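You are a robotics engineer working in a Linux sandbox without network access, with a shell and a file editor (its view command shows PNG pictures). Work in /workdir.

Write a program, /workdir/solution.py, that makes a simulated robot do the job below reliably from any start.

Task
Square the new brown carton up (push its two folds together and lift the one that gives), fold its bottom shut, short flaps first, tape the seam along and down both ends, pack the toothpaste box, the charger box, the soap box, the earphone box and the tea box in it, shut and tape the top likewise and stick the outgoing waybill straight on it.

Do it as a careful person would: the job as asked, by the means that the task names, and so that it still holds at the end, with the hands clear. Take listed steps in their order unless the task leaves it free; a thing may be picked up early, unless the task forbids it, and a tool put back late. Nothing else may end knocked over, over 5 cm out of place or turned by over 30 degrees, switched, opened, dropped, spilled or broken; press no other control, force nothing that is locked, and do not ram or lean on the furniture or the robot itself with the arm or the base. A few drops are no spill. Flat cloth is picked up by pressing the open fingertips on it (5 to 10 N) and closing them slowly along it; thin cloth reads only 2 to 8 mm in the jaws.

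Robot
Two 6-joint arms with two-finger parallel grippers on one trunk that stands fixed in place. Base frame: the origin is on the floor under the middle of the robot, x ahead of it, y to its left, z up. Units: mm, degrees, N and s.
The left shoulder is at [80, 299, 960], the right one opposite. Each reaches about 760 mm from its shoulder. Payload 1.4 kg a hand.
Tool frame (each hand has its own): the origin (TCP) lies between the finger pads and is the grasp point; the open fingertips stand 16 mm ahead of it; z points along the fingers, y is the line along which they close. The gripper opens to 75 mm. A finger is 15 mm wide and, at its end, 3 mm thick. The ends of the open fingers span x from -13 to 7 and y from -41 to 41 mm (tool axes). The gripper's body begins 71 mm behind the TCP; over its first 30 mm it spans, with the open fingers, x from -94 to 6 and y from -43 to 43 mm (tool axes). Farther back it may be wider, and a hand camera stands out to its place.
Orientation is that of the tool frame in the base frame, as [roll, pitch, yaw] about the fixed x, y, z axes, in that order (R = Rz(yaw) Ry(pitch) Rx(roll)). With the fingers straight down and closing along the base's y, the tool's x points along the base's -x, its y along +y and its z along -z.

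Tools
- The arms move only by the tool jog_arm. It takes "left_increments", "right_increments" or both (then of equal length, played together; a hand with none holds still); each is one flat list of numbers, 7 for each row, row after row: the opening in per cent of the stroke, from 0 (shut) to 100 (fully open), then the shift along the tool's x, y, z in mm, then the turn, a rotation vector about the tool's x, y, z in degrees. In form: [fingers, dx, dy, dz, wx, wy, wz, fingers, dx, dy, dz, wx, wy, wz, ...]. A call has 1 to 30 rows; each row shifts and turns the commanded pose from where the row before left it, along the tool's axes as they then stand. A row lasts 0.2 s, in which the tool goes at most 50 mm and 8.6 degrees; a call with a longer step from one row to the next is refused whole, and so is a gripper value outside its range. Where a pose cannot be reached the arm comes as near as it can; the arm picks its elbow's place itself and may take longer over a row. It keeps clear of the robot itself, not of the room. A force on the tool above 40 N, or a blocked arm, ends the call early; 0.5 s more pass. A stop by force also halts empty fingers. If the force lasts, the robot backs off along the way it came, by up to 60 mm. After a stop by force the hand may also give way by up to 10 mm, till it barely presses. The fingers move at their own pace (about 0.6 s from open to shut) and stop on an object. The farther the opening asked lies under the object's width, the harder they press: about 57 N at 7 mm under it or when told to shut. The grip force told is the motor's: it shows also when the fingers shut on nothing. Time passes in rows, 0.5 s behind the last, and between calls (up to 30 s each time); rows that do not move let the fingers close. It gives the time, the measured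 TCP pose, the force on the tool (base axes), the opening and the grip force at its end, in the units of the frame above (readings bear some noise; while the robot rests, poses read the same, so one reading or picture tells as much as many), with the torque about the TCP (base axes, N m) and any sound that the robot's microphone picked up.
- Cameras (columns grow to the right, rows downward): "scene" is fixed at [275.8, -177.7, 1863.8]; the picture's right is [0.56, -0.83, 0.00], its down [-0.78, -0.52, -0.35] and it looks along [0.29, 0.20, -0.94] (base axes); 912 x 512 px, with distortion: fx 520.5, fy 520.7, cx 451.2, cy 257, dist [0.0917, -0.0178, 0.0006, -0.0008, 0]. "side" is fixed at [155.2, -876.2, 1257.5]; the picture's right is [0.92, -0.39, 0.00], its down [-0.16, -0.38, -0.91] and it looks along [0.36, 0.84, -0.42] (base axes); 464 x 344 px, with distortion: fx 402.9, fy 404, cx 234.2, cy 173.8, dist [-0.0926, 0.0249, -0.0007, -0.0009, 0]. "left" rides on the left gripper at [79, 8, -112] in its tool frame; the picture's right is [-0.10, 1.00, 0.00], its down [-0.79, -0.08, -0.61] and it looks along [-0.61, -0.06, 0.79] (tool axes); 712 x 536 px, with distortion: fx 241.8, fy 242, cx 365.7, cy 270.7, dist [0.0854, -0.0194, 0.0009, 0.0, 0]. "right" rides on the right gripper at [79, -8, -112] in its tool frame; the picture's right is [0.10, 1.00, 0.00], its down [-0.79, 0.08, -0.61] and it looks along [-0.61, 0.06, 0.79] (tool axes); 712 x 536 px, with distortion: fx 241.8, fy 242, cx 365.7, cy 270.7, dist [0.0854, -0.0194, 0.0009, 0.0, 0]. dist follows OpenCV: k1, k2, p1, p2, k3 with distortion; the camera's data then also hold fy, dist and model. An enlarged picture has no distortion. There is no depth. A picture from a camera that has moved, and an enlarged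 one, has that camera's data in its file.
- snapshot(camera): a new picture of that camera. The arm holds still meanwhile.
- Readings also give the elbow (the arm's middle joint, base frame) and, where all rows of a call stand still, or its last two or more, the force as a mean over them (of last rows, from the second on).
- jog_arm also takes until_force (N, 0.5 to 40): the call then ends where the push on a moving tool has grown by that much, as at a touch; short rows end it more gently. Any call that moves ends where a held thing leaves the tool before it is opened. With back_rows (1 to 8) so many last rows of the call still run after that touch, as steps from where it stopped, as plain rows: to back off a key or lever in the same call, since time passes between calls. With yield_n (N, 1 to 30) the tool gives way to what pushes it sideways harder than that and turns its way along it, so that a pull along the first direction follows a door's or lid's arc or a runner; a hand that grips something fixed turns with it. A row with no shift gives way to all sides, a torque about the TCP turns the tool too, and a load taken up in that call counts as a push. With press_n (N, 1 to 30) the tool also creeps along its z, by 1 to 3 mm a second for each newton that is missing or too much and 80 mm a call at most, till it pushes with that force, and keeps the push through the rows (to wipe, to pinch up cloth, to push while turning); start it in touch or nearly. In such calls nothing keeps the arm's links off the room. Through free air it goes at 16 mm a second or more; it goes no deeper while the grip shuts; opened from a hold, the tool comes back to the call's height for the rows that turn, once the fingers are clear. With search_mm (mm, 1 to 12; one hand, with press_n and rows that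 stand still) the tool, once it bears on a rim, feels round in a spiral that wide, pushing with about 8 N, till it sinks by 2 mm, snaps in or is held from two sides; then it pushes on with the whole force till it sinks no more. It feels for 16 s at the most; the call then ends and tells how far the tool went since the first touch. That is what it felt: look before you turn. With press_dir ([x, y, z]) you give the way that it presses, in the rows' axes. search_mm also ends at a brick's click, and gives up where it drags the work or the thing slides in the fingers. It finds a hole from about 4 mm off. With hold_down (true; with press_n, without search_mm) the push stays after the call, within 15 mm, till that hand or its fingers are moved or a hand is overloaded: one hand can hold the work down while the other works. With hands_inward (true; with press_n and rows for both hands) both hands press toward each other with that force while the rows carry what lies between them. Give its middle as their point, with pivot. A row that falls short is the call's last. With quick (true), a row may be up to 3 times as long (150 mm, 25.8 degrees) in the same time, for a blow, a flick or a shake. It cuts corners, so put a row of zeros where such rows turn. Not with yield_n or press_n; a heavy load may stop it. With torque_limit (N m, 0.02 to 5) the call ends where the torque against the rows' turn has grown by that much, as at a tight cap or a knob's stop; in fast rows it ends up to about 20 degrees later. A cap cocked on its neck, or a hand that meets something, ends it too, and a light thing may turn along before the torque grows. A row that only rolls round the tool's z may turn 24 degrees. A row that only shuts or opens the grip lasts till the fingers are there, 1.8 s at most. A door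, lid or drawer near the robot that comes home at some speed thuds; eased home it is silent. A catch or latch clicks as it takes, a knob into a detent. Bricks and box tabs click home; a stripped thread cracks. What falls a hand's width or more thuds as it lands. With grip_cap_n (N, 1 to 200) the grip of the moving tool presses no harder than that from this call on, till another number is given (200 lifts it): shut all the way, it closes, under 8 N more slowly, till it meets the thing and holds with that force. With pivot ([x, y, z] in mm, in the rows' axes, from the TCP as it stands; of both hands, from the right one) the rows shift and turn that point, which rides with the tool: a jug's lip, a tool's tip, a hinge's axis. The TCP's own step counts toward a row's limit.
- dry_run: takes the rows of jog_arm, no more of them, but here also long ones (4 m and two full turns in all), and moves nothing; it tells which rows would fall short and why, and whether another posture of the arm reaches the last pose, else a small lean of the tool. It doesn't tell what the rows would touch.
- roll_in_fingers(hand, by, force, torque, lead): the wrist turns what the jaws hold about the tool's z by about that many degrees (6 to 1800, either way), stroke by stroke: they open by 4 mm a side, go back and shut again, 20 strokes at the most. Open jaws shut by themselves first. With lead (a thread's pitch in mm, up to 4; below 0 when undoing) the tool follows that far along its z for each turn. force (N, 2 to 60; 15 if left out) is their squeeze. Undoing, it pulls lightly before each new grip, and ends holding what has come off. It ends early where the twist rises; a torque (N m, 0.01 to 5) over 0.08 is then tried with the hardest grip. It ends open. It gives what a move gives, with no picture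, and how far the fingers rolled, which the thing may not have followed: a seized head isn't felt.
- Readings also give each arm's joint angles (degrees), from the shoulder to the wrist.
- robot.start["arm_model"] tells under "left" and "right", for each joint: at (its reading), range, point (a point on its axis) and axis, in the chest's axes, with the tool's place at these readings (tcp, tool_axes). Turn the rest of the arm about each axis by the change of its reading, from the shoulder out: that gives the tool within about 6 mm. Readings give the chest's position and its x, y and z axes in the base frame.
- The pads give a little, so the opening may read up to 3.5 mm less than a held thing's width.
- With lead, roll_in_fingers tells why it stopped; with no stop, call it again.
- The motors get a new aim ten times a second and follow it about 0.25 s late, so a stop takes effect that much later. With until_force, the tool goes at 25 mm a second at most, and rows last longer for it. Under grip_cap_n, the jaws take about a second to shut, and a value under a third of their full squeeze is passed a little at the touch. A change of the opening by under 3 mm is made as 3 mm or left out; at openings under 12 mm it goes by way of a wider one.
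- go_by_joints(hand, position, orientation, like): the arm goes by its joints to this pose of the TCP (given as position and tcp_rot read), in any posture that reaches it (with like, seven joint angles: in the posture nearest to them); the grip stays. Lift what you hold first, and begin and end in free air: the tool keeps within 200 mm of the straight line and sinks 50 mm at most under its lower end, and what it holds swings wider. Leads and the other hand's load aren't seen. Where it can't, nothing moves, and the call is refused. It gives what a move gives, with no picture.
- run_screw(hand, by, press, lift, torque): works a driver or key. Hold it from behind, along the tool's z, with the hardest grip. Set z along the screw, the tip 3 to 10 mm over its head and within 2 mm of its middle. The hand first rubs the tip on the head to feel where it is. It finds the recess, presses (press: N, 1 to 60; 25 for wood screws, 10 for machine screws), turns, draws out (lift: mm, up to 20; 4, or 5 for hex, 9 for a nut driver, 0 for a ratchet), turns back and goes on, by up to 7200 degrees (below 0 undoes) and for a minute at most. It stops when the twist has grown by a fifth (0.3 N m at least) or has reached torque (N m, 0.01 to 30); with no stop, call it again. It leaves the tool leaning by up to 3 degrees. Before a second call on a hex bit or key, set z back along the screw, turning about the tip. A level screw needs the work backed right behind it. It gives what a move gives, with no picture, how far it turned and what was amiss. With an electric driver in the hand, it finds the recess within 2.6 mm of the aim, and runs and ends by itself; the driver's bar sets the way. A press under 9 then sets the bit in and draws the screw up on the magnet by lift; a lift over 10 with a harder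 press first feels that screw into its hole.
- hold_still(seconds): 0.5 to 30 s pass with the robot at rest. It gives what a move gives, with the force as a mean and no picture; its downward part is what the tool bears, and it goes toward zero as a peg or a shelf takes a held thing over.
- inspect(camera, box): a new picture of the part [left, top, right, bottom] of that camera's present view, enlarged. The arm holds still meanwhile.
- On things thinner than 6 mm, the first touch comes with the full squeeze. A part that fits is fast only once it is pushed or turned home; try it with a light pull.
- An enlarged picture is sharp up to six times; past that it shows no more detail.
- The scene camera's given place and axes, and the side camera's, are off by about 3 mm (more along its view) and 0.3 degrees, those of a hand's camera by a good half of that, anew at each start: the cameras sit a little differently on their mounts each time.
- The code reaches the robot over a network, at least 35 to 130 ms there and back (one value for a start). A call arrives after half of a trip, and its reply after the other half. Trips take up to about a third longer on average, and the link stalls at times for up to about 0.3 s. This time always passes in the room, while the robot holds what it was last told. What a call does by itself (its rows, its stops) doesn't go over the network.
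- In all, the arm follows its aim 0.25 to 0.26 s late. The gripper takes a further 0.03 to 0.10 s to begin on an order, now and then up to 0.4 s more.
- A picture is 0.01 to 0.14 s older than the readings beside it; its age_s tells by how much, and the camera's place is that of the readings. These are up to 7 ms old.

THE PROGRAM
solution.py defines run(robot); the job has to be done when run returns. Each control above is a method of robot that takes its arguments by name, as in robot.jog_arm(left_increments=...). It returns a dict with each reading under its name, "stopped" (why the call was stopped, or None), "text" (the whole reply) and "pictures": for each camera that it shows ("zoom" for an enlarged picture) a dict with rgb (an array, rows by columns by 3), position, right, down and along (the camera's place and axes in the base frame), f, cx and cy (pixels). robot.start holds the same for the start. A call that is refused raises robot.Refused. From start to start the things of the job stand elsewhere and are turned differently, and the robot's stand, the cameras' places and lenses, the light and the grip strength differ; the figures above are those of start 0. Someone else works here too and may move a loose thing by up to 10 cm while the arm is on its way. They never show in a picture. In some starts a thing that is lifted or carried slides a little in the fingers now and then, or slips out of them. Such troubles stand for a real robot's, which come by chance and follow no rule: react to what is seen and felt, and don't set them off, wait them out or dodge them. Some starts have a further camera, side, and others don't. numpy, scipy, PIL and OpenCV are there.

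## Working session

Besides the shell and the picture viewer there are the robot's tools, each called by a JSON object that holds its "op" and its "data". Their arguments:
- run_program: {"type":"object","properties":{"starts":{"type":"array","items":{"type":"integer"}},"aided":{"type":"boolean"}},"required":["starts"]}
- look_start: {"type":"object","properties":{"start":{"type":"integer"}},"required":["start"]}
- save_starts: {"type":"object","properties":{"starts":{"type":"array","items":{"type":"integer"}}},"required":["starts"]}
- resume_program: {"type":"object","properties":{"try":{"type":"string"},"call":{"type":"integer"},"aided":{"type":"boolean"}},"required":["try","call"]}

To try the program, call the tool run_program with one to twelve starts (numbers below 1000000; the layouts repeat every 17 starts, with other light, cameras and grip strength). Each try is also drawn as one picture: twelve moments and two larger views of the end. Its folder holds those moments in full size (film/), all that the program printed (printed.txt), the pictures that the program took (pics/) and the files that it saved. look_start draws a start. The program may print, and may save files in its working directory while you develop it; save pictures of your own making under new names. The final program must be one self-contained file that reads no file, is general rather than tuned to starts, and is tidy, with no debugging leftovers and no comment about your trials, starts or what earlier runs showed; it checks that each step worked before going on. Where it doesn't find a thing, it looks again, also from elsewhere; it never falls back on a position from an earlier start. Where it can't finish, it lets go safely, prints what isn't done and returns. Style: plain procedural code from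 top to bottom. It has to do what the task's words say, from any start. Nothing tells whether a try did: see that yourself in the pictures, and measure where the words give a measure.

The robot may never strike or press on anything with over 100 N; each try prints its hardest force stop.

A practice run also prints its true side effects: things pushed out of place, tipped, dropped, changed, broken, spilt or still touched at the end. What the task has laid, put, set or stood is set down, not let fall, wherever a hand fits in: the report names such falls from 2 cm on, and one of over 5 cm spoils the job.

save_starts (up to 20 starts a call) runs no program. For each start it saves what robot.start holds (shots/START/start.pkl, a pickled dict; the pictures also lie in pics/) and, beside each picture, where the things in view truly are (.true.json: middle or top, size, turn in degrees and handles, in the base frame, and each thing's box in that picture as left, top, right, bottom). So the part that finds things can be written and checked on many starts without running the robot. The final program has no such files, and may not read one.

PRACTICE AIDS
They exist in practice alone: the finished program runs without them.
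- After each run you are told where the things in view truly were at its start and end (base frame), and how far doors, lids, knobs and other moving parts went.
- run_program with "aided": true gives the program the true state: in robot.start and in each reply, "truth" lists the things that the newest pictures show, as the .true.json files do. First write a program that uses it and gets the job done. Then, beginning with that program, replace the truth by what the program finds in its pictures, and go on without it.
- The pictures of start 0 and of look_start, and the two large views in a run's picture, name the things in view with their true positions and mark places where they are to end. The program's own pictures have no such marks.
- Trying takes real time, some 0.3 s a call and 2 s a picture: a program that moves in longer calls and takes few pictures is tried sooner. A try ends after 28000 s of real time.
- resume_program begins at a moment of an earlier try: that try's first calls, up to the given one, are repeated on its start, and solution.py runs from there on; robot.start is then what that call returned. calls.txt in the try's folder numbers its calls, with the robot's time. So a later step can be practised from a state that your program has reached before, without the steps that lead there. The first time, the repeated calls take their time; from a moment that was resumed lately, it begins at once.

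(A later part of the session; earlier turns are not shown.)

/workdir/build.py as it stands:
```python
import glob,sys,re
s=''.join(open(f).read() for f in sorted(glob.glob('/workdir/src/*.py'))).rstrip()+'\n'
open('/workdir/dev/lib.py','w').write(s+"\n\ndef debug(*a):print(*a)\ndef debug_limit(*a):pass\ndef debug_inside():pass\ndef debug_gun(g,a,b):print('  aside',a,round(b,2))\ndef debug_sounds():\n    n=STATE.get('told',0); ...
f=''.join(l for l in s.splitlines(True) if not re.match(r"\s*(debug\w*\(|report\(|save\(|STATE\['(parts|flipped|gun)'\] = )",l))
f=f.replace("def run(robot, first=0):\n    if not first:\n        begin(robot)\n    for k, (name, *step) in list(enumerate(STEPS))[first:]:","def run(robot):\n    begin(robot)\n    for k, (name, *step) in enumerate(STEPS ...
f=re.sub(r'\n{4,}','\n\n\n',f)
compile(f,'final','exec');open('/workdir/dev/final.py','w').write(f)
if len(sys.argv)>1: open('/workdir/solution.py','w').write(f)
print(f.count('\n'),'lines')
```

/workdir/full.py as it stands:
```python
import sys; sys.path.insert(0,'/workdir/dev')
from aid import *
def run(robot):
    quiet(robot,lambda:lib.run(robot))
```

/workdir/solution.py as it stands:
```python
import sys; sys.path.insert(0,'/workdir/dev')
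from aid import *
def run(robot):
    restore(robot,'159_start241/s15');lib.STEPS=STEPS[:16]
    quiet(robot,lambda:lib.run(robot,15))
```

```bash
cd /workdir && cat runs/164_start241/log.txt | cut -c1-160; grep -n "slide\|drag" runs/159_start241/log.txt | head
```

```text
STEP 15 pack the tea box
  near tea box 0.64 [-1. -2.] 0
  near tea box 0.64 [ 1. -0.] 0
slide 68 68 [-27.  36.]
  print 0.84 left [548.  90. 775.]
  near tea box 0.63 [0. 0.] -2
fetch a box 12 (0, 79)
  near tea box 0.64 [1. 2.] 1
  alike 0.95 270.0
  alike 0.91 284.0
  gap 48.5 [-2.6 -0.9  0.3]
put a box down 30 172
  near tea box 0.64 [-4.  1.] 0
pack a box 10 (0, 163)
  near tea box 0.57 [0. 2.] 0
  alike 0.08 325.0
again pick
  near tea box 0.62 [  7. -71.] 1
pack a box 10 (0, 163)
  near tea box 0.58 [ 3. -1.] 0
  alike 0.93 346.0
  alike 0.94 246.0
  gap 47.2 [ 0.6 -0.9 -0. ]
above th 87.9 [396 -52 802] az 141 xz -0 Z [  0   0 100] fl [-1  0  1  0] [-1  0 -1] [ 1  1 -1] give 8 2
in th 87.9 [396 -52 803] az 141 xz 0 Z [  0   0 100] fl [-1  0  1  0] [1 0 0] [ 1  1 -1] give 11 1
out th 87.9 [396 -52 802] az 141 xz -0 Z [  0   0 100] fl [-1  0  1  0] [2 2 0] [ 1  1 -1] give 10 1
  found [399. -48.] 141.2 88.0 [ 0.  0.  0.  0. 90. 90. 90. 90.] 1.0
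rest th 87.9 [396 -52 802] az 141 xz -0 Z [  0   0 100] fl [-1  0  1  0] [-4  4  3] [ 4 -1 -2] give 6 6
inside ('too', [-16, -37, 19], -1, 0) ('cha', [24, 29, 17], 3, 4) ('soa', [-63, 28, 16], -1, 0) ('ear', [-56, 31, 45], 0, 0) ('tea', [-22, -32, 56], 0, 0)
saved s16 at 1331.1
Done.
37:dragged th 2.0 [386 -24 756] az 99 xz 0 Z [-99 -16   0] fl [0 0 0 0] [3 0 2] [ 3 -3  3] give 52 56
38:dragged th 2.0 [381   2 756] az 88 xz 0 Z [-100    3    0] fl [0 0 0 0] [ 6 -1  2] [ 6 -4  4] give 50 57
201:dragged th 92.1 [397 -56 875] az 136 xz 0 Z [  0   0 100] fl [90 90 90 90] [-11  -9   4] [2 6 0] give 61 53
202:dragged th 92.1 [406 -38 875] az 119 xz 0 Z [  0   0 100] fl [90 90 90 90] [-6 -2  3] [2 6 1] give 55 52
203:dragged th 92.1 [414 -23 875] az 102 xz 0 Z [  0   0 100] fl [90 90 90 90] [-3  0  3] [-1  3  1] give 52 49
204:dragged th 92.1 [424  -7 875] az 89 xz 0 Z [  0   0 100] fl [90 90 90 90] [-2  1  2] [2 1 1] give 51 48
303:drag a box 68 5
308:drag a box 68 22
312:drag a box 68 6
```

View /workdir/runs/164_start241/film.png

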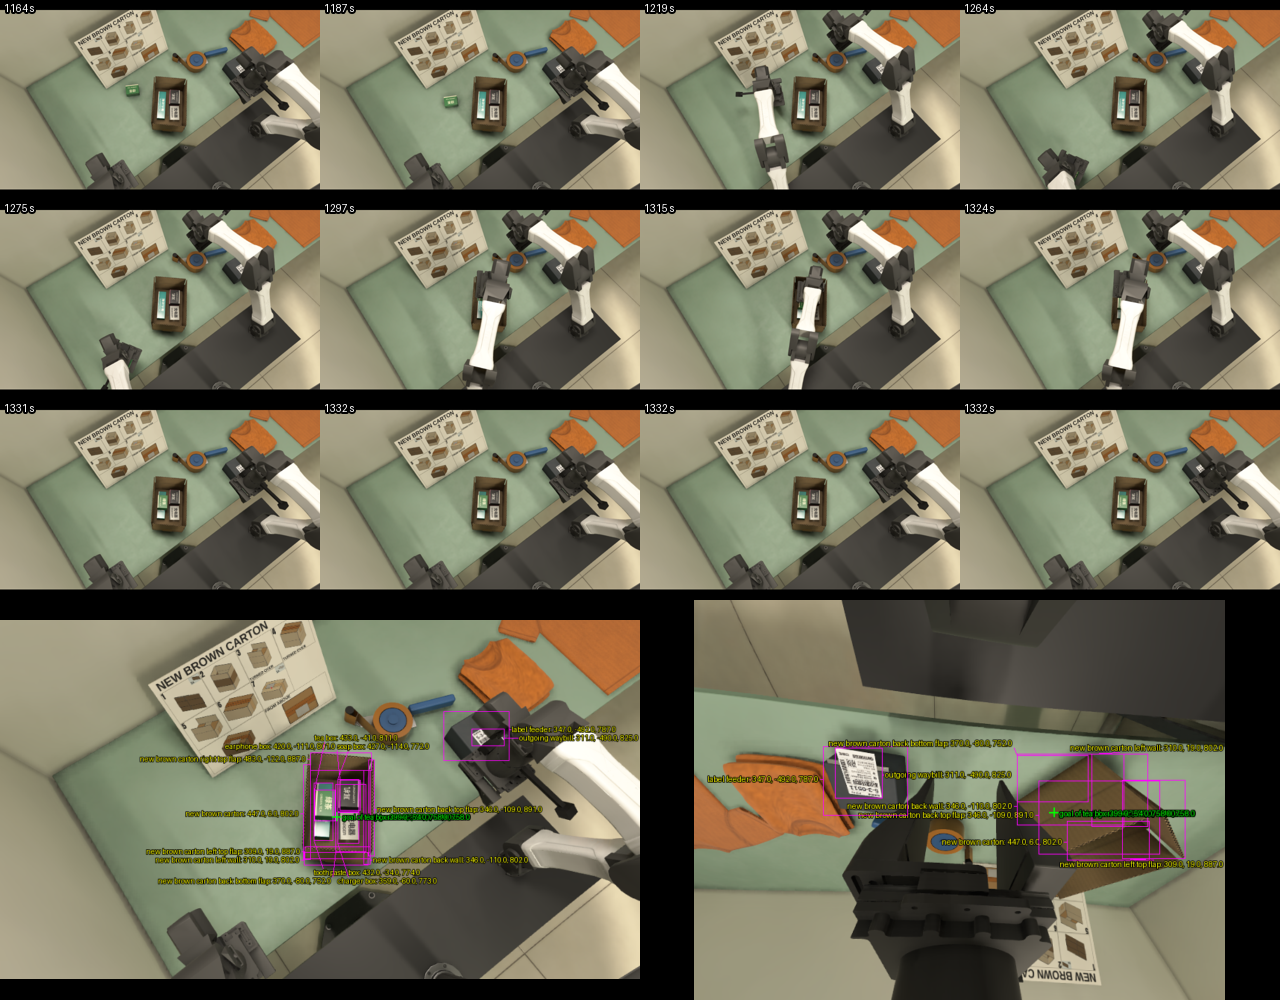

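```bash
cd /workdir && python build.py && cp full.py solution.py
```

```text
2617 lines
```

{"op": "run_program", "data": {"starts": [1105,1107,1108,1111,1114,1115,1121,1122,1124,1132], "aided": true}}

```text
start 1105: the program ran to its end; ended at 1787 s after 1513 calls; force stops 0; side effects: none; picture: runs/165_start1105/film.png
truly, at the start (base frame, mm): new brown carton middle [505.0, 99.0, 752.0], turned -68.0 degrees; toothpaste box middle [484.0, 305.0, 767.0], turned -7.0 degrees; new brown carton inside top [463.0, 82.0, 828.0], turned -68.0 degrees; charger box middle [617.0, 342.0, 767.0], turned -9.0 degrees; soap box middle [493.0, 398.0, 765.0], turned 154.0 degrees; earphone box middle [725.0, 379.0, 764.0], turned 6.0 degrees; tea box middle [676.0, 196.0, 770.0], turned 105.0 degrees; outgoing waybill middle [545.0, -448.0, 825.0], turned -69.0 degrees; new brown carton front bottom flap middle [422.0, 66.0, 752.0], turned to 0.0 degrees (shut 90.0, open 0.0); new brown carton left bottom flap middle [413.0, 100.0, 758.0], turned to 0.0 degrees (shut 90.0, open 0.0); new brown carton back bottom flap middle [478.0, -74.0, 761.0], turned to 0.0 degrees (shut 90.0, open 0.0); new brown carton left wall middle [492.0, 131.0, 758.0], turned to 2.0 degrees (shut 90.0, open 0.0); new brown carton right bottom flap middle [495.0, -105.0, 754.0], turned to -0.0 degrees (shut 90.0, open 0.0); new brown carton left top flap middle [571.0, 163.0, 758.0], turned to 0.0 degrees (shut 90.0, open 0.0); new brown carton back wall middle [560.0, -41.0, 761.0], turned to 178.0 degrees (shut 90.0, open 0.0); door lever middle [189.0, 572.0, 1021.0], turned to -0.0 degrees (shut 0.0, open 40.0)
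truly, at the end (base frame, mm): new brown carton middle [505.0, -3.0, 802.0], turned -126.0 degrees; new brown carton inside top [442.0, 42.0, 758.0], turned -126.0 degrees; earphone box middle [380.0, 9.0, 801.0], turned -125.0 degrees; tea box middle [450.0, 1.0, 811.0], turned -125.0 degrees; outgoing waybill middle [475.0, 19.0, 855.0], turned -35.0 degrees; door lever middle [189.0, 572.0, 1021.0], turned to -0.0 degrees (shut 0.0, open 40.0); new brown carton back wall middle [379.0, 86.0, 802.0], turned to 90.5 degrees (shut 90.0, open 0.0); new brown carton back top flap middle [410.0, 64.0, 853.0], turned to 89.7 degrees (shut 90.0, open 0.0); new brown carton right wall middle [377.0, -49.0, 802.0], turned to 89.5 degrees (shut 90.0, open 0.0); new brown carton right top flap middle [399.0, -18.0, 849.0], turned to 90.0 degrees (shut 90.0, open 0.0); new brown carton left top flap middle [485.0, 101.0, 849.0], turned to 90.5 degrees (shut 90.0, open 0.0); new brown carton left wall middle [507.0, 132.0, 802.0], turned to 89.5 degrees (shut 90.0, open 0.0); door middle [-100.0, 572.0, 999.0], turned to 0.0 degrees (shut 0.0, open 100.0); new brown carton front top flap middle [474.0, 19.0, 853.0], turned to 90.3 degrees (shut 90.0, open 0.0); new brown carton right bottom flap middle [399.0, -18.0, 755.0], turned to 89.7 degrees (shut 90.0, open 0.0); blue tape gun middle [564.0, -253.0, 779.0], turned 10.0 degrees
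truly, parts that move: new brown carton front bottom flap turns from 90 (shut) to 0 (open) degrees: 0 at the start, 0 to 90.4 on the way, 90 at the end; new brown carton left bottom flap turns from 90 (shut) to 0 (open) degrees: 0 at the start, -0.7 to 150.1 on the way, 89.7 at the end; new brown carton back bottom flap turns from 90 (shut) to 0 (open) degrees: 0 at the start, -10.1 to 90.3 on the way, 90 at the end; new brown carton left wall turns from 90 (shut) to 0 (open) degrees: 2 at the start, 2 to 106 on the way, 89.5 at the end; new brown carton right bottom flap turns from 90 (shut) to 0 (open) degrees: -0 at the start, -0.5 to 142.8 on the way, 89.7 at the end; new brown carton left top flap turns from 90 (shut) to 0 (open) degrees: 0 at the start, 0 to 151.4 on the way, 90.5 at the end; new brown carton back wall turns from 90 (shut) to 0 (open) degrees: 178 at the start, 45 to 178 on the way, 90.5 at the end; door lever turns from 0 (shut) to 40 (open) degrees: -0 at the start, -0 to -0 on the way, -0 at the end
STEP 23 have the waybill straight | cuts 0 retries 5 | Done.

start 1107: the program ran to its end; ended at 1792 s after 1516 calls; force stops 0; side effects: none; picture: runs/165_start1107/film.png
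truly, at the start (base frame, mm): toothpaste box middle [387.0, 363.0, 767.0], turned 108.0 degrees; new brown carton inside top [465.0, 152.0, 828.0], turned -91.0 degrees; charger box middle [661.0, 464.0, 767.0], turned -62.0 degrees; soap box middle [537.0, 459.0, 765.0], turned -123.0 degrees; earphone box middle [710.0, 148.0, 764.0], turned 177.0 degrees; tea box middle [566.0, 330.0, 770.0], turned 38.0 degrees; outgoing waybill middle [380.0, -389.0, 825.0], turned -87.0 degrees; new brown carton back bottom flap middle [417.0, 3.0, 761.0], turned to 0.0 degrees (shut 90.0, open 0.0); new brown carton right bottom flap middle [420.0, -32.0, 754.0], turned to -0.0 degrees (shut 90.0, open 0.0); new brown carton left bottom flap middle [425.0, 188.0, 758.0], turned to 0.0 degrees (shut 90.0, open 0.0); new brown carton front bottom flap middle [421.0, 153.0, 752.0], turned to 0.0 degrees (shut 90.0, open 0.0); new brown carton back wall middle [506.0, 1.0, 761.0], turned to 178.0 degrees (shut 90.0, open 0.0); new brown carton right wall middle [505.0, -35.0, 754.0], turned to 2.0 degrees (shut 90.0, open 0.0); new brown carton left wall middle [510.0, 186.0, 758.0], turned to 2.0 degrees (shut 90.0, open 0.0); door lever middle [189.0, 622.0, 1021.0], turned to -0.0 degrees (shut 0.0, open 40.0); new brown carton back top flap middle [595.0, -2.0, 761.0], turned to 0.0 degrees (shut 90.0, open 0.0)
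truly, at the end (base frame, mm): new brown carton middle [529.0, -3.0, 802.0], turned -127.0 degrees; new brown carton inside top [468.0, 43.0, 758.0], turned -127.0 degrees; earphone box middle [416.0, 17.0, 801.0], turned -128.0 degrees; tea box middle [487.0, 10.0, 811.0], turned -127.0 degrees; outgoing waybill middle [499.0, 16.0, 855.0], turned -37.0 degrees; door lever middle [189.0, 622.0, 1021.0], turned to -0.0 degrees (shut 0.0, open 40.0); label feeder middle [416.0, -387.0, 787.0], turned -87.0 degrees; new brown carton back wall middle [405.0, 87.0, 802.0], turned to 91.0 degrees (shut 90.0, open 0.0); new brown carton back top flap middle [435.0, 64.0, 853.0], turned to 89.6 degrees (shut 90.0, open 0.0); new brown carton right wall middle [400.0, -48.0, 802.0], turned to 89.0 degrees (shut 90.0, open 0.0); new brown carton right top flap middle [422.0, -17.0, 849.0], turned to 90.0 degrees (shut 90.0, open 0.0); new brown carton left top flap middle [511.0, 101.0, 849.0], turned to 90.0 degrees (shut 90.0, open 0.0); new brown carton left wall middle [534.0, 132.0, 802.0], turned to 89.0 degrees (shut 90.0, open 0.0); new brown carton front top flap middle [499.0, 20.0, 853.0], turned to 90.3 degrees (shut 90.0, open 0.0); new brown carton right bottom flap middle [422.0, -17.0, 755.0], turned to 89.7 degrees (shut 90.0, open 0.0); door middle [-100.0, 622.0, 999.0], turned to 0.0 degrees (shut 0.0, open 100.0)
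truly, parts that move: new brown carton back bottom flap turns from 90 (shut) to 0 (open) degrees: 0 at the start, -10.8 to 90.3 on the way, 90 at the end; new brown carton right bottom flap turns from 90 (shut) to 0 (open) degrees: -0 at the start, -0.2 to 147.5 on the way, 89.7 at the end; new brown carton left bottom flap turns from 90 (shut) to 0 (open) degrees: 0 at the start, 0 to 150.3 on the way, 89.7 at the end; new brown carton front bottom flap turns from 90 (shut) to 0 (open) degrees: 0 at the start, -0.5 to 90.3 on the way, 90 at the end; new brown carton back wall turns from 90 (shut) to 0 (open) degrees: 178 at the start, 45 to 178 on the way, 91 at the end; new brown carton right wall turns from 90 (shut) to 0 (open) degrees: 2 at the start, 2 to 135 on the way, 89 at the end; new brown carton left wall turns from 90 (shut) to 0 (open) degrees: 2 at the start, 2 to 107.9 on the way, 89 at the end; door lever turns from 0 (shut) to 40 (open) degrees: -0 at the start, -0 to -0 on the way, -0 at the end
STEP 23 have the waybill straight | cuts 0 retries 1 | Done.

start 1108: the program ran to its end; ended at 1961 s after 1669 calls; force stops 0; side effects: none; picture: runs/165_start1108/film.png
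truly, at the start (base frame, mm): new brown carton middle [364.0, 23.0, 752.0], turned -71.0 degrees; toothpaste box middle [408.0, 337.0, 767.0], turned 174.0 degrees; new brown carton inside top [322.0, 9.0, 828.0], turned -71.0 degrees; charger box middle [341.0, 250.0, 767.0], turned -30.0 degrees; soap box middle [429.0, 431.0, 765.0], turned 87.0 degrees; earphone box middle [642.0, 289.0, 764.0], turned 58.0 degrees; tea box middle [592.0, 41.0, 770.0], turned 61.0 degrees; outgoing waybill middle [311.0, -490.0, 825.0], turned -94.0 degrees; new brown carton front bottom flap middle [280.0, -5.0, 752.0], turned to 0.0 degrees (shut 90.0, open 0.0); new brown carton left bottom flap middle [273.0, 29.0, 758.0], turned to 0.0 degrees (shut 90.0, open 0.0); new brown carton back bottom flap middle [329.0, -147.0, 761.0], turned to 0.0 degrees (shut 90.0, open 0.0); new brown carton right bottom flap middle [344.0, -179.0, 754.0], turned to -0.0 degrees (shut 90.0, open 0.0); new brown carton left wall middle [353.0, 56.0, 758.0], turned to 2.0 degrees (shut 90.0, open 0.0); new brown carton back wall middle [413.0, -119.0, 761.0], turned to 178.0 degrees (shut 90.0, open 0.0); new brown carton left top flap middle [433.0, 84.0, 758.0], turned to 0.0 degrees (shut 90.0, open 0.0); new brown carton front top flap middle [448.0, 52.0, 752.0], turned to 0.0 degrees (shut 90.0, open 0.0)
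truly, at the end (base frame, mm): new brown carton middle [478.0, -16.0, 802.0], turned -125.0 degrees; earphone box middle [358.0, -1.0, 801.0], turned 57.0 degrees; tea box middle [427.0, -8.0, 811.0], turned 55.0 degrees; outgoing waybill middle [447.0, 7.0, 855.0], turned -34.0 degrees; door lever middle [89.0, 522.0, 1021.0], turned to -0.0 degrees (shut 0.0, open 40.0); label feeder middle [347.0, -492.0, 787.0], turned -94.0 degrees; new brown carton back wall middle [352.0, 72.0, 802.0], turned to 89.7 degrees (shut 90.0, open 0.0); new brown carton back top flap middle [383.0, 51.0, 853.0], turned to 89.7 degrees (shut 90.0, open 0.0); new brown carton right wall middle [351.0, -64.0, 802.0], turned to 90.3 degrees (shut 90.0, open 0.0); new brown carton right top flap middle [373.0, -32.0, 849.0], turned to 90.0 degrees (shut 90.0, open 0.0); blue tape gun middle [449.0, -284.0, 779.0], turned 9.0 degrees; new brown carton left top flap middle [456.0, 89.0, 849.0], turned to 90.0 degrees (shut 90.0, open 0.0); new brown carton left wall middle [478.0, 120.0, 802.0], turned to 90.3 degrees (shut 90.0, open 0.0); new brown carton right bottom flap middle [373.0, -32.0, 755.0], turned to 89.7 degrees (shut 90.0, open 0.0); new brown carton front top flap middle [446.0, 6.0, 853.0], turned to 90.3 degrees (shut 90.0, open 0.0)
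truly, parts that move: new brown carton front bottom flap turns from 90 (shut) to 0 (open) degrees: 0 at the start, 0 to 90.4 on the way, 90 at the end; new brown carton left bottom flap turns from 90 (shut) to 0 (open) degrees: 0 at the start, -0.4 to 149.5 on the way, 89.7 at the end; new brown carton back bottom flap turns from 90 (shut) to 0 (open) degrees: 0 at the start, -10.6 to 90.4 on the way, 90 at the end; new brown carton right bottom flap turns from 90 (shut) to 0 (open) degrees: -0 at the start, -1 to 145.4 on the way, 89.7 at the end; new brown carton left wall turns from 90 (shut) to 0 (open) degrees: 2 at the start, 2 to 103.8 on the way, 90.3 at the end; new brown carton back wall turns from 90 (shut) to 0 (open) degrees: 178 at the start, 45 to 178 on the way, 89.7 at the end; new brown carton left top flap turns from 90 (shut) to 0 (open) degrees: 0 at the start, -1.4 to 151.1 on the way, 90 at the end; new brown carton front top flap turns from 90 (shut) to 0 (open) degrees: 0 at the start, -10.8 to 90.3 on the way, 90.3 at the end
STEP 23 have the waybill straight | cuts 0 retries 4 | Done.

start 1111: the program ran to its end; ended at 1978 s after 1602 calls; force stops 0; side effects: none; picture: runs/165_start1111/film.png
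truly, at the start (base frame, mm): new brown carton middle [407.0, 63.0, 752.0], turned -73.0 degrees; toothpaste box middle [563.0, 280.0, 767.0], turned -107.0 degrees; new brown carton inside top [364.0, 50.0, 828.0], turned -73.0 degrees; charger box middle [656.0, 434.0, 767.0], turned 131.0 degrees; soap box middle [689.0, 286.0, 765.0], turned 119.0 degrees; earphone box middle [406.0, 430.0, 764.0], turned 159.0 degrees; tea box middle [399.0, 265.0, 770.0], turned -89.0 degrees; outgoing waybill middle [353.0, -494.0, 825.0], turned -83.0 degrees; new brown carton front bottom flap middle [322.0, 37.0, 752.0], turned to 0.0 degrees (shut 90.0, open 0.0); new brown carton left bottom flap middle [315.0, 72.0, 758.0], turned to 0.0 degrees (shut 90.0, open 0.0); new brown carton back bottom flap middle [365.0, -106.0, 761.0], turned to 0.0 degrees (shut 90.0, open 0.0); new brown carton right bottom flap middle [379.0, -139.0, 754.0], turned to -0.0 degrees (shut 90.0, open 0.0); new brown carton left wall middle [397.0, 96.0, 758.0], turned to 2.0 degrees (shut 90.0, open 0.0); new brown carton back wall middle [450.0, -81.0, 761.0], turned to 178.0 degrees (shut 90.0, open 0.0); new brown carton left top flap middle [478.0, 121.0, 758.0], turned to 0.0 degrees (shut 90.0, open 0.0); new brown carton right wall middle [460.0, -114.0, 754.0], turned to 2.0 degrees (shut 90.0, open 0.0)
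truly, at the end (base frame, mm): new brown carton middle [478.0, -13.0, 802.0], turned -129.0 degrees; earphone box middle [356.0, 11.0, 801.0], turned -130.0 degrees; outgoing waybill middle [447.0, 9.0, 855.0], turned -38.0 degrees; door lever middle [139.0, 522.0, 1021.0], turned to -0.0 degrees (shut 0.0, open 40.0); new brown carton back wall middle [358.0, 83.0, 802.0], turned to 91.1 degrees (shut 90.0, open 0.0); new brown carton back top flap middle [387.0, 59.0, 853.0], turned to 89.7 degrees (shut 90.0, open 0.0); label feeder middle [388.0, -490.0, 787.0], turned -83.0 degrees; new brown carton right wall middle [347.0, -51.0, 802.0], turned to 88.9 degrees (shut 90.0, open 0.0); new brown carton right top flap middle [371.0, -22.0, 849.0], turned to 90.0 degrees (shut 90.0, open 0.0); new brown carton left top flap middle [465.0, 92.0, 849.0], turned to 90.6 degrees (shut 90.0, open 0.0); blue tape gun middle [479.0, -327.0, 779.0], turned -2.0 degrees; new brown carton left wall middle [489.0, 122.0, 802.0], turned to 88.9 degrees (shut 90.0, open 0.0); new brown carton front top flap middle [449.0, 12.0, 853.0], turned to 90.3 degrees (shut 90.0, open 0.0); new brown carton right bottom flap middle [371.0, -22.0, 755.0], turned to 89.7 degrees (shut 90.0, open 0.0); new brown carton left bottom flap middle [465.0, 92.0, 755.0], turned to 89.7 degrees (shut 90.0, open 0.0); door middle [-150.0, 522.0, 999.0], turned to 0.0 degrees (shut 0.0, open 100.0)
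truly, parts that move: new brown carton front bottom flap turns from 90 (shut) to 0 (open) degrees: 0 at the start, 0 to 90.3 on the way, 90 at the end; new brown carton left bottom flap turns from 90 (shut) to 0 (open) degrees: 0 at the start, -0.2 to 150.2 on the way, 89.7 at the end; new brown carton back bottom flap turns from 90 (shut) to 0 (open) degrees: 0 at the start, -11 to 90.3 on the way, 90 at the end; new brown carton right bottom flap turns from 90 (shut) to 0 (open) degrees: -0 at the start, -0.3 to 145.4 on the way, 89.7 at the end; new brown carton left wall turns from 90 (shut) to 0 (open) degrees: 2 at the start, 2 to 109.1 on the way, 88.9 at the end; new brown carton back wall turns from 90 (shut) to 0 (open) degrees: 178 at the start, 45 to 178 on the way, 91.1 at the end; new brown carton left top flap turns from 90 (shut) to 0 (open) degrees: 0 at the start, -0.2 to 150 on the way, 90.6 at the end; new brown carton right wall turns from 90 (shut) to 0 (open) degrees: 2 at the start, 2 to 135 on the way, 88.9 at the end
STEP 23 have the waybill straight | cuts 0 retries 2 | Done.

start 1114: the program ran to its end; ended at 2140 s after 1745 calls; force stops 0; side effects: none; picture: runs/165_start1114/film.png
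truly, at the start (base frame, mm): new brown carton middle [302.0, 110.0, 752.0], turned -77.0 degrees; toothpaste box middle [207.0, 385.0, 767.0], turned 70.0 degrees; new brown carton inside top [259.0, 100.0, 828.0], turned -77.0 degrees; charger box middle [523.0, 171.0, 767.0], turned -101.0 degrees; soap box middle [308.0, 459.0, 765.0], turned -104.0 degrees; earphone box middle [311.0, 332.0, 764.0], turned 179.0 degrees; tea box middle [420.0, 348.0, 770.0], turned 105.0 degrees; outgoing waybill middle [217.0, -445.0, 825.0], turned -86.0 degrees; new brown carton back bottom flap middle [249.0, -56.0, 761.0], turned to 0.0 degrees (shut 90.0, open 0.0); new brown carton back wall middle [335.0, -36.0, 761.0], turned to 178.0 degrees (shut 90.0, open 0.0); new brown carton right bottom flap middle [260.0, -89.0, 754.0], turned to -0.0 degrees (shut 90.0, open 0.0); new brown carton right wall middle [343.0, -71.0, 754.0], turned to 2.0 degrees (shut 90.0, open 0.0); new brown carton back top flap middle [422.0, -17.0, 761.0], turned to 0.0 degrees (shut 90.0, open 0.0); new brown carton front bottom flap middle [216.0, 90.0, 752.0], turned to 0.0 degrees (shut 90.0, open 0.0); new brown carton left bottom flap middle [212.0, 126.0, 758.0], turned to 0.0 degrees (shut 90.0, open 0.0); new brown carton left wall middle [295.0, 144.0, 758.0], turned to 2.0 degrees (shut 90.0, open 0.0)
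truly, at the end (base frame, mm): new brown carton middle [469.0, -14.0, 802.0], turned -136.0 degrees; toothpaste box middle [421.0, 1.0, 774.0], turned 44.0 degrees; new brown carton inside top [416.0, 42.0, 758.0], turned -136.0 degrees; earphone box middle [346.0, 34.0, 802.0], turned -143.0 degrees; tea box middle [418.0, 8.0, 811.0], turned -137.0 degrees; outgoing waybill middle [440.0, 12.0, 855.0], turned -46.0 degrees; label feeder middle [253.0, -442.0, 787.0], turned -86.0 degrees; blue tape gun middle [352.0, -266.0, 779.0], turned 0.0 degrees; new brown carton back wall middle [358.0, 93.0, 802.0], turned to 92.4 degrees (shut 90.0, open 0.0); new brown carton back top flap middle [384.0, 65.0, 853.0], turned to 89.7 degrees (shut 90.0, open 0.0); door lever middle [-11.0, 572.0, 1021.0], turned to -0.0 degrees (shut 0.0, open 40.0); new brown carton right wall middle [333.0, -38.0, 802.0], turned to 87.6 degrees (shut 90.0, open 0.0); new brown carton right top flap middle [359.0, -10.0, 849.0], turned to 90.0 degrees (shut 90.0, open 0.0); new brown carton left top flap middle [468.0, 89.0, 849.0], turned to 90.8 degrees (shut 90.0, open 0.0); new brown carton left wall middle [494.0, 117.0, 802.0], turned to 87.6 degrees (shut 90.0, open 0.0); new brown carton front top flap middle [442.0, 14.0, 853.0], turned to 90.3 degrees (shut 90.0, open 0.0)
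truly, parts that move: new brown carton back bottom flap turns from 90 (shut) to 0 (open) degrees: 0 at the start, -12.1 to 90.4 on the way, 90 at the end; new brown carton back wall turns from 90 (shut) to 0 (open) degrees: 178 at the start, 45 to 178 on the way, 92.4 at the end; new brown carton right bottom flap turns from 90 (shut) to 0 (open) degrees: -0 at the start, -0.4 to 146.3 on the way, 89.7 at the end; new brown carton right wall turns from 90 (shut) to 0 (open) degrees: 2 at the start, 2 to 135 on the way, 87.6 at the end; new brown carton back top flap turns from 90 (shut) to 0 (open) degrees: 0 at the start, -6.5 to 90.4 on the way, 89.7 at the end; new brown carton front bottom flap turns from 90 (shut) to 0 (open) degrees: 0 at the start, 0 to 90.4 on the way, 90 at the end; new brown carton left bottom flap turns from 90 (shut) to 0 (open) degrees: 0 at the start, -0.3 to 150.1 on the way, 89.7 at the end; new brown carton left wall turns from 90 (shut) to 0 (open) degrees: 2 at the start, 2 to 109.5 on the way, 87.6 at the end
STEP 23 have the waybill straight | cuts 1 retries 4 | Done.

start 1115: the program ran to its end; ended at 1994 s after 1635 calls; force stops 1, the hardest at 40 N; side effects: none; picture: runs/165_start1115/film.png
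truly, at the start (base frame, mm): new brown carton middle [478.0, 118.0, 752.0], turned -89.0 degrees; toothpaste box middle [331.0, 329.0, 767.0], turned -89.0 degrees; new brown carton inside top [433.0, 118.0, 828.0], turned -89.0 degrees; charger box middle [673.0, 205.0, 767.0], turned 64.0 degrees; soap box middle [715.0, 365.0, 765.0], turned 126.0 degrees; earphone box middle [451.0, 366.0, 764.0], turned -98.0 degrees; tea box middle [541.0, 412.0, 770.0], turned -83.0 degrees; outgoing waybill middle [457.0, -440.0, 825.0], turned -91.0 degrees; new brown carton left bottom flap middle [392.0, 152.0, 758.0], turned to 0.0 degrees (shut 90.0, open 0.0); new brown carton front bottom flap middle [389.0, 117.0, 752.0], turned to 0.0 degrees (shut 90.0, open 0.0); new brown carton back bottom flap middle [391.0, -33.0, 761.0], turned to 0.0 degrees (shut 90.0, open 0.0); new brown carton right bottom flap middle [395.0, -68.0, 754.0], turned to -0.0 degrees (shut 90.0, open 0.0); new brown carton left wall middle [477.0, 154.0, 758.0], turned to 2.0 degrees (shut 90.0, open 0.0); new brown carton back wall middle [480.0, -31.0, 761.0], turned to 178.0 degrees (shut 90.0, open 0.0); new brown carton right wall middle [480.0, -67.0, 754.0], turned to 2.0 degrees (shut 90.0, open 0.0); new brown carton left top flap middle [562.0, 155.0, 758.0], turned to 0.0 degrees (shut 90.0, open 0.0)
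truly, at the end (base frame, mm): new brown carton middle [480.0, -5.0, 802.0], turned -127.0 degrees; earphone box middle [361.0, 18.0, 801.0], turned 54.0 degrees; tea box middle [428.0, 5.0, 811.0], turned 53.0 degrees; outgoing waybill middle [451.0, 16.0, 855.0], turned -36.0 degrees; door lever middle [139.0, 572.0, 1021.0], turned to -0.0 degrees (shut 0.0, open 40.0); new brown carton back wall middle [356.0, 85.0, 802.0], turned to 90.8 degrees (shut 90.0, open 0.0); new brown carton back top flap middle [387.0, 63.0, 853.0], turned to 89.7 degrees (shut 90.0, open 0.0); new brown carton right wall middle [351.0, -49.0, 802.0], turned to 89.2 degrees (shut 90.0, open 0.0); new brown carton right top flap middle [374.0, -19.0, 849.0], turned to 90.0 degrees (shut 90.0, open 0.0); new brown carton left top flap middle [463.0, 99.0, 849.0], turned to 90.0 degrees (shut 90.0, open 0.0); blue tape gun middle [477.0, -267.0, 779.0], turned 8.0 degrees; new brown carton left wall middle [485.0, 130.0, 802.0], turned to 89.2 degrees (shut 90.0, open 0.0); label feeder middle [493.0, -441.0, 787.0], turned -91.0 degrees; new brown carton front top flap middle [450.0, 18.0, 853.0], turned to 90.3 degrees (shut 90.0, open 0.0); new brown carton right bottom flap middle [374.0, -19.0, 755.0], turned to 89.7 degrees (shut 90.0, open 0.0); door middle [-150.0, 572.0, 999.0], turned to 0.0 degrees (shut 0.0, open 100.0)
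truly, parts that move: new brown carton left bottom flap turns from 90 (shut) to 0 (open) degrees: 0 at the start, 0 to 150.8 on the way, 89.7 at the end; new brown carton front bottom flap turns from 90 (shut) to 0 (open) degrees: 0 at the start, 0 to 90.4 on the way, 90 at the end; new brown carton back bottom flap turns from 90 (shut) to 0 (open) degrees: 0 at the start, -10.2 to 90.4 on the way, 90 at the end; new brown carton right bottom flap turns from 90 (shut) to 0 (open) degrees: -0 at the start, -0 to 149.4 on the way, 89.7 at the end; new brown carton left wall turns from 90 (shut) to 0 (open) degrees: 2 at the start, 2 to 106.4 on the way, 89.2 at the end; new brown carton back wall turns from 90 (shut) to 0 (open) degrees: 178 at the start, 45 to 178 on the way, 90.8 at the end; new brown carton right wall turns from 90 (shut) to 0 (open) degrees: 2 at the start, 2 to 135 on the way, 89.2 at the end; new brown carton left top flap turns from 90 (shut) to 0 (open) degrees: 0 at the start, -1.5 to 138.7 on the way, 90 at the end
STEP 23 have the waybill straight | cuts 1 retries 1 | Done.

start 1121: the program ran to its end; ended at 1990 s after 1617 calls; force stops 0; side effects: none; picture: runs/165_start1121/film.png
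truly, at the start (base frame, mm): new brown carton middle [500.0, 110.0, 752.0], turned -90.0 degrees; toothpaste box middle [378.0, 442.0, 767.0], turned -103.0 degrees; new brown carton inside top [455.0, 110.0, 828.0], turned -90.0 degrees; charger box middle [420.0, 312.0, 767.0], turned 28.0 degrees; soap box middle [568.0, 400.0, 765.0], turned 120.0 degrees; earphone box middle [683.0, 219.0, 764.0], turned 124.0 degrees; tea box middle [666.0, 398.0, 770.0], turned -55.0 degrees; outgoing waybill middle [490.0, -405.0, 825.0], turned -90.0 degrees; new brown carton back bottom flap middle [411.0, -40.0, 761.0], turned to 0.0 degrees (shut 90.0, open 0.0); new brown carton right bottom flap middle [415.0, -75.0, 754.0], turned to -0.0 degrees (shut 90.0, open 0.0); new brown carton front bottom flap middle [411.0, 110.0, 752.0], turned to 0.0 degrees (shut 90.0, open 0.0); new brown carton left bottom flap middle [415.0, 145.0, 758.0], turned to 0.0 degrees (shut 90.0, open 0.0); new brown carton back wall middle [500.0, -40.0, 761.0], turned to 178.0 degrees (shut 90.0, open 0.0); new brown carton right wall middle [500.0, -75.0, 754.0], turned to 2.0 degrees (shut 90.0, open 0.0); new brown carton left wall middle [500.0, 145.0, 758.0], turned to 2.0 degrees (shut 90.0, open 0.0); door lever middle [189.0, 572.0, 1021.0], turned to -0.0 degrees (shut 0.0, open 40.0)
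truly, at the end (base frame, mm): new brown carton middle [503.0, -6.0, 802.0], turned -132.0 degrees; new brown carton inside top [446.0, 45.0, 758.0], turned -132.0 degrees; earphone box middle [386.0, 27.0, 802.0], turned 48.0 degrees; tea box middle [455.0, 9.0, 811.0], turned 48.0 degrees; outgoing waybill middle [473.0, 22.0, 855.0], turned -42.0 degrees; door lever middle [189.0, 572.0, 1021.0], turned to -0.0 degrees (shut 0.0, open 40.0); new brown carton back wall middle [387.0, 94.0, 802.0], turned to 91.3 degrees (shut 90.0, open 0.0); new brown carton back top flap middle [415.0, 69.0, 853.0], turned to 89.7 degrees (shut 90.0, open 0.0); new brown carton right wall middle [370.0, -39.0, 802.0], turned to 88.7 degrees (shut 90.0, open 0.0); new brown carton right top flap middle [395.0, -10.0, 849.0], turned to 90.0 degrees (shut 90.0, open 0.0); new brown carton left top flap middle [495.0, 98.0, 849.0], turned to 90.3 degrees (shut 90.0, open 0.0); door middle [-100.0, 572.0, 999.0], turned to 0.0 degrees (shut 0.0, open 100.0); new brown carton back bottom flap middle [415.0, 69.0, 752.0], turned to 90.0 degrees (shut 90.0, open 0.0); label feeder middle [526.0, -405.0, 787.0], turned -90.0 degrees; new brown carton left wall middle [520.0, 127.0, 802.0], turned to 88.7 degrees (shut 90.0, open 0.0); new brown carton front top flap middle [475.0, 20.0, 853.0], turned to 90.3 degrees (shut 90.0, open 0.0)
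truly, parts that move: new brown carton back bottom flap turns from 90 (shut) to 0 (open) degrees: 0 at the start, -11.3 to 90.4 on the way, 90 at the end; new brown carton right bottom flap turns from 90 (shut) to 0 (open) degrees: -0 at the start, -0 to 149.2 on the way, 89.7 at the end; new brown carton front bottom flap turns from 90 (shut) to 0 (open) degrees: 0 at the start, 0 to 90.4 on the way, 90 at the end; new brown carton left bottom flap turns from 90 (shut) to 0 (open) degrees: 0 at the start, -0.6 to 151.3 on the way, 89.7 at the end; new brown carton back wall turns from 90 (shut) to 0 (open) degrees: 178 at the start, 45 to 178 on the way, 91.3 at the end; new brown carton right wall turns from 90 (shut) to 0 (open) degrees: 2 at the start, 2 to 135 on the way, 88.7 at the end; new brown carton left wall turns from 90 (shut) to 0 (open) degrees: 2 at the start, 2 to 106.2 on the way, 88.7 at the end; door lever turns from 0 (shut) to 40 (open) degrees: -0 at the start, -0 to -0 on the way, -0 at the end
STEP 23 have the waybill straight | cuts 0 retries 2 | Done.

start 1122: the program ran to its end; ended at 1742 s after 1515 calls; force stops 0; side effects: none; picture: runs/165_start1122/film.png
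truly, at the start (base frame, mm): new brown carton middle [505.0, 99.0, 752.0], turned -68.0 degrees; toothpaste box middle [484.0, 305.0, 767.0], turned -7.0 degrees; new brown carton inside top [463.0, 82.0, 828.0], turned -68.0 degrees; charger box middle [617.0, 342.0, 767.0], turned -9.0 degrees; soap box middle [493.0, 398.0, 765.0], turned 154.0 degrees; earphone box middle [725.0, 379.0, 764.0], turned 6.0 degrees; tea box middle [676.0, 196.0, 770.0], turned 105.0 degrees; outgoing waybill middle [545.0, -448.0, 825.0], turned -69.0 degrees; new brown carton front bottom flap middle [422.0, 66.0, 752.0], turned to 0.0 degrees (shut 90.0, open 0.0); new brown carton left bottom flap middle [413.0, 100.0, 758.0], turned to 0.0 degrees (shut 90.0, open 0.0); new brown carton back bottom flap middle [478.0, -74.0, 761.0], turned to 0.0 degrees (shut 90.0, open 0.0); new brown carton right bottom flap middle [495.0, -105.0, 754.0], turned to -0.0 degrees (shut 90.0, open 0.0); new brown carton left wall middle [492.0, 131.0, 758.0], turned to 2.0 degrees (shut 90.0, open 0.0); door lever middle [189.0, 572.0, 1021.0], turned to -0.0 degrees (shut 0.0, open 40.0); new brown carton back wall middle [560.0, -41.0, 761.0], turned to 178.0 degrees (shut 90.0, open 0.0); new brown carton left top flap middle [571.0, 163.0, 758.0], turned to 0.0 degrees (shut 90.0, open 0.0)
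truly, at the end (base frame, mm): new brown carton middle [515.0, 0.0, 802.0], turned -126.0 degrees; new brown carton inside top [453.0, 46.0, 758.0], turned -126.0 degrees; earphone box middle [390.0, 10.0, 801.0], turned 52.0 degrees; outgoing waybill middle [484.0, 22.0, 855.0], turned -35.0 degrees; door lever middle [189.0, 572.0, 1021.0], turned to -0.0 degrees (shut 0.0, open 40.0); new brown carton back wall middle [387.0, 86.0, 802.0], turned to 92.5 degrees (shut 90.0, open 0.0); new brown carton back top flap middle [418.0, 63.0, 853.0], turned to 89.6 degrees (shut 90.0, open 0.0); new brown carton right wall middle [385.0, -47.0, 802.0], turned to 87.5 degrees (shut 90.0, open 0.0); new brown carton right top flap middle [407.0, -16.0, 849.0], turned to 90.0 degrees (shut 90.0, open 0.0); new brown carton left top flap middle [496.0, 102.0, 849.0], turned to 90.2 degrees (shut 90.0, open 0.0); door middle [-100.0, 572.0, 999.0], turned to 0.0 degrees (shut 0.0, open 100.0); new brown carton left wall middle [517.0, 134.0, 802.0], turned to 87.5 degrees (shut 90.0, open 0.0); new brown carton right bottom flap middle [407.0, -16.0, 755.0], turned to 89.7 degrees (shut 90.0, open 0.0); new brown carton front top flap middle [484.0, 23.0, 853.0], turned to 90.3 degrees (shut 90.0, open 0.0); blue tape gun middle [555.0, -259.0, 779.0], turned 8.0 degrees
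truly, parts that move: new brown carton front bottom flap turns from 90 (shut) to 0 (open) degrees: 0 at the start, -0.1 to 90.4 on the way, 90 at the end; new brown carton left bottom flap turns from 90 (shut) to 0 (open) degrees: 0 at the start, -0.7 to 150 on the way, 89.7 at the end; new brown carton back bottom flap turns from 90 (shut) to 0 (open) degrees: 0 at the start, -11.3 to 90.4 on the way, 90 at the end; new brown carton right bottom flap turns from 90 (shut) to 0 (open) degrees: -0 at the start, -0.2 to 149.5 on the way, 89.7 at the end; new brown carton left wall turns from 90 (shut) to 0 (open) degrees: 2 at the start, 2 to 105.6 on the way, 87.5 at the end; door lever turns from 0 (shut) to 40 (open) degrees: -0 at the start, -0 to -0 on the way, -0 at the end; new brown carton back wall turns from 90 (shut) to 0 (open) degrees: 178 at the start, 45 to 178 on the way, 92.5 at the end; new brown carton left top flap turns from 90 (shut) to 0 (open) degrees: 0 at the start, -0.5 to 149.7 on the way, 90.2 at the end
STEP 23 have the waybill straight | cuts 0 retries 3 | Done.

start 1124: the program ran to its end; ended at 1599 s after 1222 calls; force stops 0; side effects: none; picture: runs/165_start1124/film.png
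truly, at the start (base frame, mm): toothpaste box middle [387.0, 363.0, 767.0], turned 108.0 degrees; new brown carton inside top [465.0, 152.0, 828.0], turned -91.0 degrees; charger box middle [661.0, 464.0, 767.0], turned -62.0 degrees; soap box middle [537.0, 459.0, 765.0], turned -123.0 degrees; earphone box middle [710.0, 148.0, 764.0], turned 177.0 degrees; tea box middle [566.0, 330.0, 770.0], turned 38.0 degrees; outgoing waybill middle [380.0, -389.0, 825.0], turned -87.0 degrees; new brown carton back bottom flap middle [417.0, 3.0, 761.0], turned to 0.0 degrees (shut 90.0, open 0.0); new brown carton right bottom flap middle [420.0, -32.0, 754.0], turned to -0.0 degrees (shut 90.0, open 0.0); new brown carton left bottom flap middle [425.0, 188.0, 758.0], turned to 0.0 degrees (shut 90.0, open 0.0); new brown carton back wall middle [506.0, 1.0, 761.0], turned to 178.0 degrees (shut 90.0, open 0.0); new brown carton right wall middle [505.0, -35.0, 754.0], turned to 2.0 degrees (shut 90.0, open 0.0); new brown carton front bottom flap middle [421.0, 153.0, 752.0], turned to 0.0 degrees (shut 90.0, open 0.0); door lever middle [189.0, 622.0, 1021.0], turned to -0.0 degrees (shut 0.0, open 40.0); new brown carton left wall middle [510.0, 186.0, 758.0], turned to 2.0 degrees (shut 90.0, open 0.0); new brown carton back top flap middle [595.0, -2.0, 761.0], turned to 0.0 degrees (shut 90.0, open 0.0)
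truly, at the end (base frame, mm): new brown carton middle [465.0, 15.0, 802.0], turned -39.0 degrees; toothpaste box middle [458.0, -27.0, 774.0], turned -39.0 degrees; new brown carton inside top [416.0, -44.0, 758.0], turned -39.0 degrees; charger box middle [681.0, 453.0, 776.0], turned -61.0 degrees; soap box middle [528.0, 454.0, 765.0], turned -124.0 degrees; earphone box middle [710.0, 148.0, 764.0], turned 177.0 degrees; tea box middle [566.0, 330.0, 770.0], turned 38.0 degrees; outgoing waybill middle [380.0, -389.0, 825.0], turned -87.0 degrees; new brown carton back top flap middle [373.0, -107.0, 891.0], turned to 1.3 degrees (shut 90.0, open 0.0); label feeder middle [416.0, -387.0, 787.0], turned -87.0 degrees; door lever middle [189.0, 622.0, 1021.0], turned to -0.0 degrees (shut 0.0, open 40.0); new brown carton left top flap middle [333.0, 24.0, 887.0], turned to 0.9 degrees (shut 90.0, open 0.0); new brown carton back wall middle [372.0, -107.0, 802.0], turned to 92.4 degrees (shut 90.0, open 0.0); new brown carton left wall middle [332.0, 25.0, 802.0], turned to 87.6 degrees (shut 90.0, open 0.0); new brown carton right top flap middle [505.0, -117.0, 887.0], turned to -0.0 degrees (shut 90.0, open 0.0); new brown carton back bottom flap middle [397.0, -78.0, 752.0], turned to 90.1 degrees (shut 90.0, open 0.0)
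truly, parts that move: new brown carton back bottom flap turns from 90 (shut) to 0 (open) degrees: 0 at the start, -10.3 to 90.4 on the way, 90.1 at the end; new brown carton right bottom flap turns from 90 (shut) to 0 (open) degrees: -0 at the start, -0.6 to 149.7 on the way, 89.9 at the end; new brown carton left bottom flap turns from 90 (shut) to 0 (open) degrees: 0 at the start, 0 to 150.6 on the way, 89.9 at the end; new brown carton back wall turns from 90 (shut) to 0 (open) degrees: 178 at the start, 45 to 178 on the way, 92.4 at the end; new brown carton right wall turns from 90 (shut) to 0 (open) degrees: 2 at the start, 2 to 135 on the way, 87.6 at the end; new brown carton front bottom flap turns from 90 (shut) to 0 (open) degrees: 0 at the start, -0.2 to 90.4 on the way, 90.2 at the end; door lever turns from 0 (shut) to 40 (open) degrees: -0 at the start, -0 to -0 on the way, -0 at the end; new brown carton left wall turns from 90 (shut) to 0 (open) degrees: 2 at the start, 2 to 107 on the way, 87.6 at the end
STEP 12 pack the charger box | cuts 0 retries 6 | Stopped: the charger box is not to be seen.

start 1132: the program ran to its end; ended at 2029 s after 1621 calls; force stops 0; side effects: none; picture: runs/165_start1132/film.png
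truly, at the start (base frame, mm): new brown carton middle [478.0, 118.0, 752.0], turned -89.0 degrees; toothpaste box middle [331.0, 329.0, 767.0], turned -89.0 degrees; new brown carton inside top [433.0, 118.0, 828.0], turned -89.0 degrees; charger box middle [673.0, 205.0, 767.0], turned 64.0 degrees; soap box middle [715.0, 365.0, 765.0], turned 126.0 degrees; earphone box middle [451.0, 366.0, 764.0], turned -98.0 degrees; tea box middle [541.0, 412.0, 770.0], turned -83.0 degrees; outgoing waybill middle [457.0, -440.0, 825.0], turned -91.0 degrees; new brown carton back bottom flap middle [391.0, -33.0, 761.0], turned to 0.0 degrees (shut 90.0, open 0.0); new brown carton right bottom flap middle [395.0, -68.0, 754.0], turned to -0.0 degrees (shut 90.0, open 0.0); new brown carton left bottom flap middle [392.0, 152.0, 758.0], turned to 0.0 degrees (shut 90.0, open 0.0); new brown carton front bottom flap middle [389.0, 117.0, 752.0], turned to 0.0 degrees (shut 90.0, open 0.0); new brown carton left wall middle [477.0, 154.0, 758.0], turned to 2.0 degrees (shut 90.0, open 0.0); new brown carton back wall middle [480.0, -31.0, 761.0], turned to 178.0 degrees (shut 90.0, open 0.0); new brown carton right wall middle [480.0, -67.0, 754.0], turned to 2.0 degrees (shut 90.0, open 0.0); new brown carton left top flap middle [562.0, 155.0, 758.0], turned to 0.0 degrees (shut 90.0, open 0.0)
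truly, at the end (base frame, mm): new brown carton middle [480.0, -5.0, 802.0], turned -129.0 degrees; new brown carton inside top [420.0, 44.0, 758.0], turned -129.0 degrees; charger box middle [406.0, 76.0, 773.0], turned 54.0 degrees; soap box middle [355.0, 7.0, 772.0], turned 53.0 degrees; earphone box middle [358.0, 18.0, 801.0], turned 53.0 degrees; tea box middle [432.0, 10.0, 811.0], turned 51.0 degrees; outgoing waybill middle [448.0, 17.0, 855.0], turned -37.0 degrees; door lever middle [139.0, 572.0, 1021.0], turned to -0.0 degrees (shut 0.0, open 40.0); new brown carton back wall middle [359.0, 90.0, 802.0], turned to 91.2 degrees (shut 90.0, open 0.0); new brown carton back top flap middle [388.0, 66.0, 853.0], turned to 89.7 degrees (shut 90.0, open 0.0); new brown carton right wall middle [349.0, -44.0, 802.0], turned to 88.8 degrees (shut 90.0, open 0.0); new brown carton right top flap middle [372.0, -14.0, 849.0], turned to 90.0 degrees (shut 90.0, open 0.0); new brown carton left top flap middle [466.0, 99.0, 849.0], turned to 90.8 degrees (shut 90.0, open 0.0); blue tape gun middle [475.0, -278.0, 779.0], turned 10.0 degrees; label feeder middle [493.0, -441.0, 787.0], turned -91.0 degrees; new brown carton left wall middle [490.0, 129.0, 802.0], turned to 88.8 degrees (shut 90.0, open 0.0)
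truly, parts that move: new brown carton back bottom flap turns from 90 (shut) to 0 (open) degrees: 0 at the start, -10.8 to 90.4 on the way, 90 at the end; new brown carton right bottom flap turns from 90 (shut) to 0 (open) degrees: -0 at the start, -0.1 to 147.6 on the way, 89.7 at the end; new brown carton left bottom flap turns from 90 (shut) to 0 (open) degrees: 0 at the start, -0.1 to 149.8 on the way, 89.7 at the end; new brown carton front bottom flap turns from 90 (shut) to 0 (open) degrees: 0 at the start, 0 to 90.4 on the way, 90 at the end; new brown carton left wall turns from 90 (shut) to 0 (open) degrees: 2 at the start, 2 to 108.5 on the way, 88.8 at the end; new brown carton back wall turns from 90 (shut) to 0 (open) degrees: 178 at the start, 45 to 178 on the way, 91.2 at the end; new brown carton right wall turns from 90 (shut) to 0 (open) degrees: 2 at the start, 2 to 135 on the way, 88.8 at the end; new brown carton left top flap turns from 90 (shut) to 0 (open) degrees: 0 at the start, 0 to 150.5 on the way, 90.8 at the end
STEP 23 have the waybill straight | cuts 0 retries 1 | Done.
```

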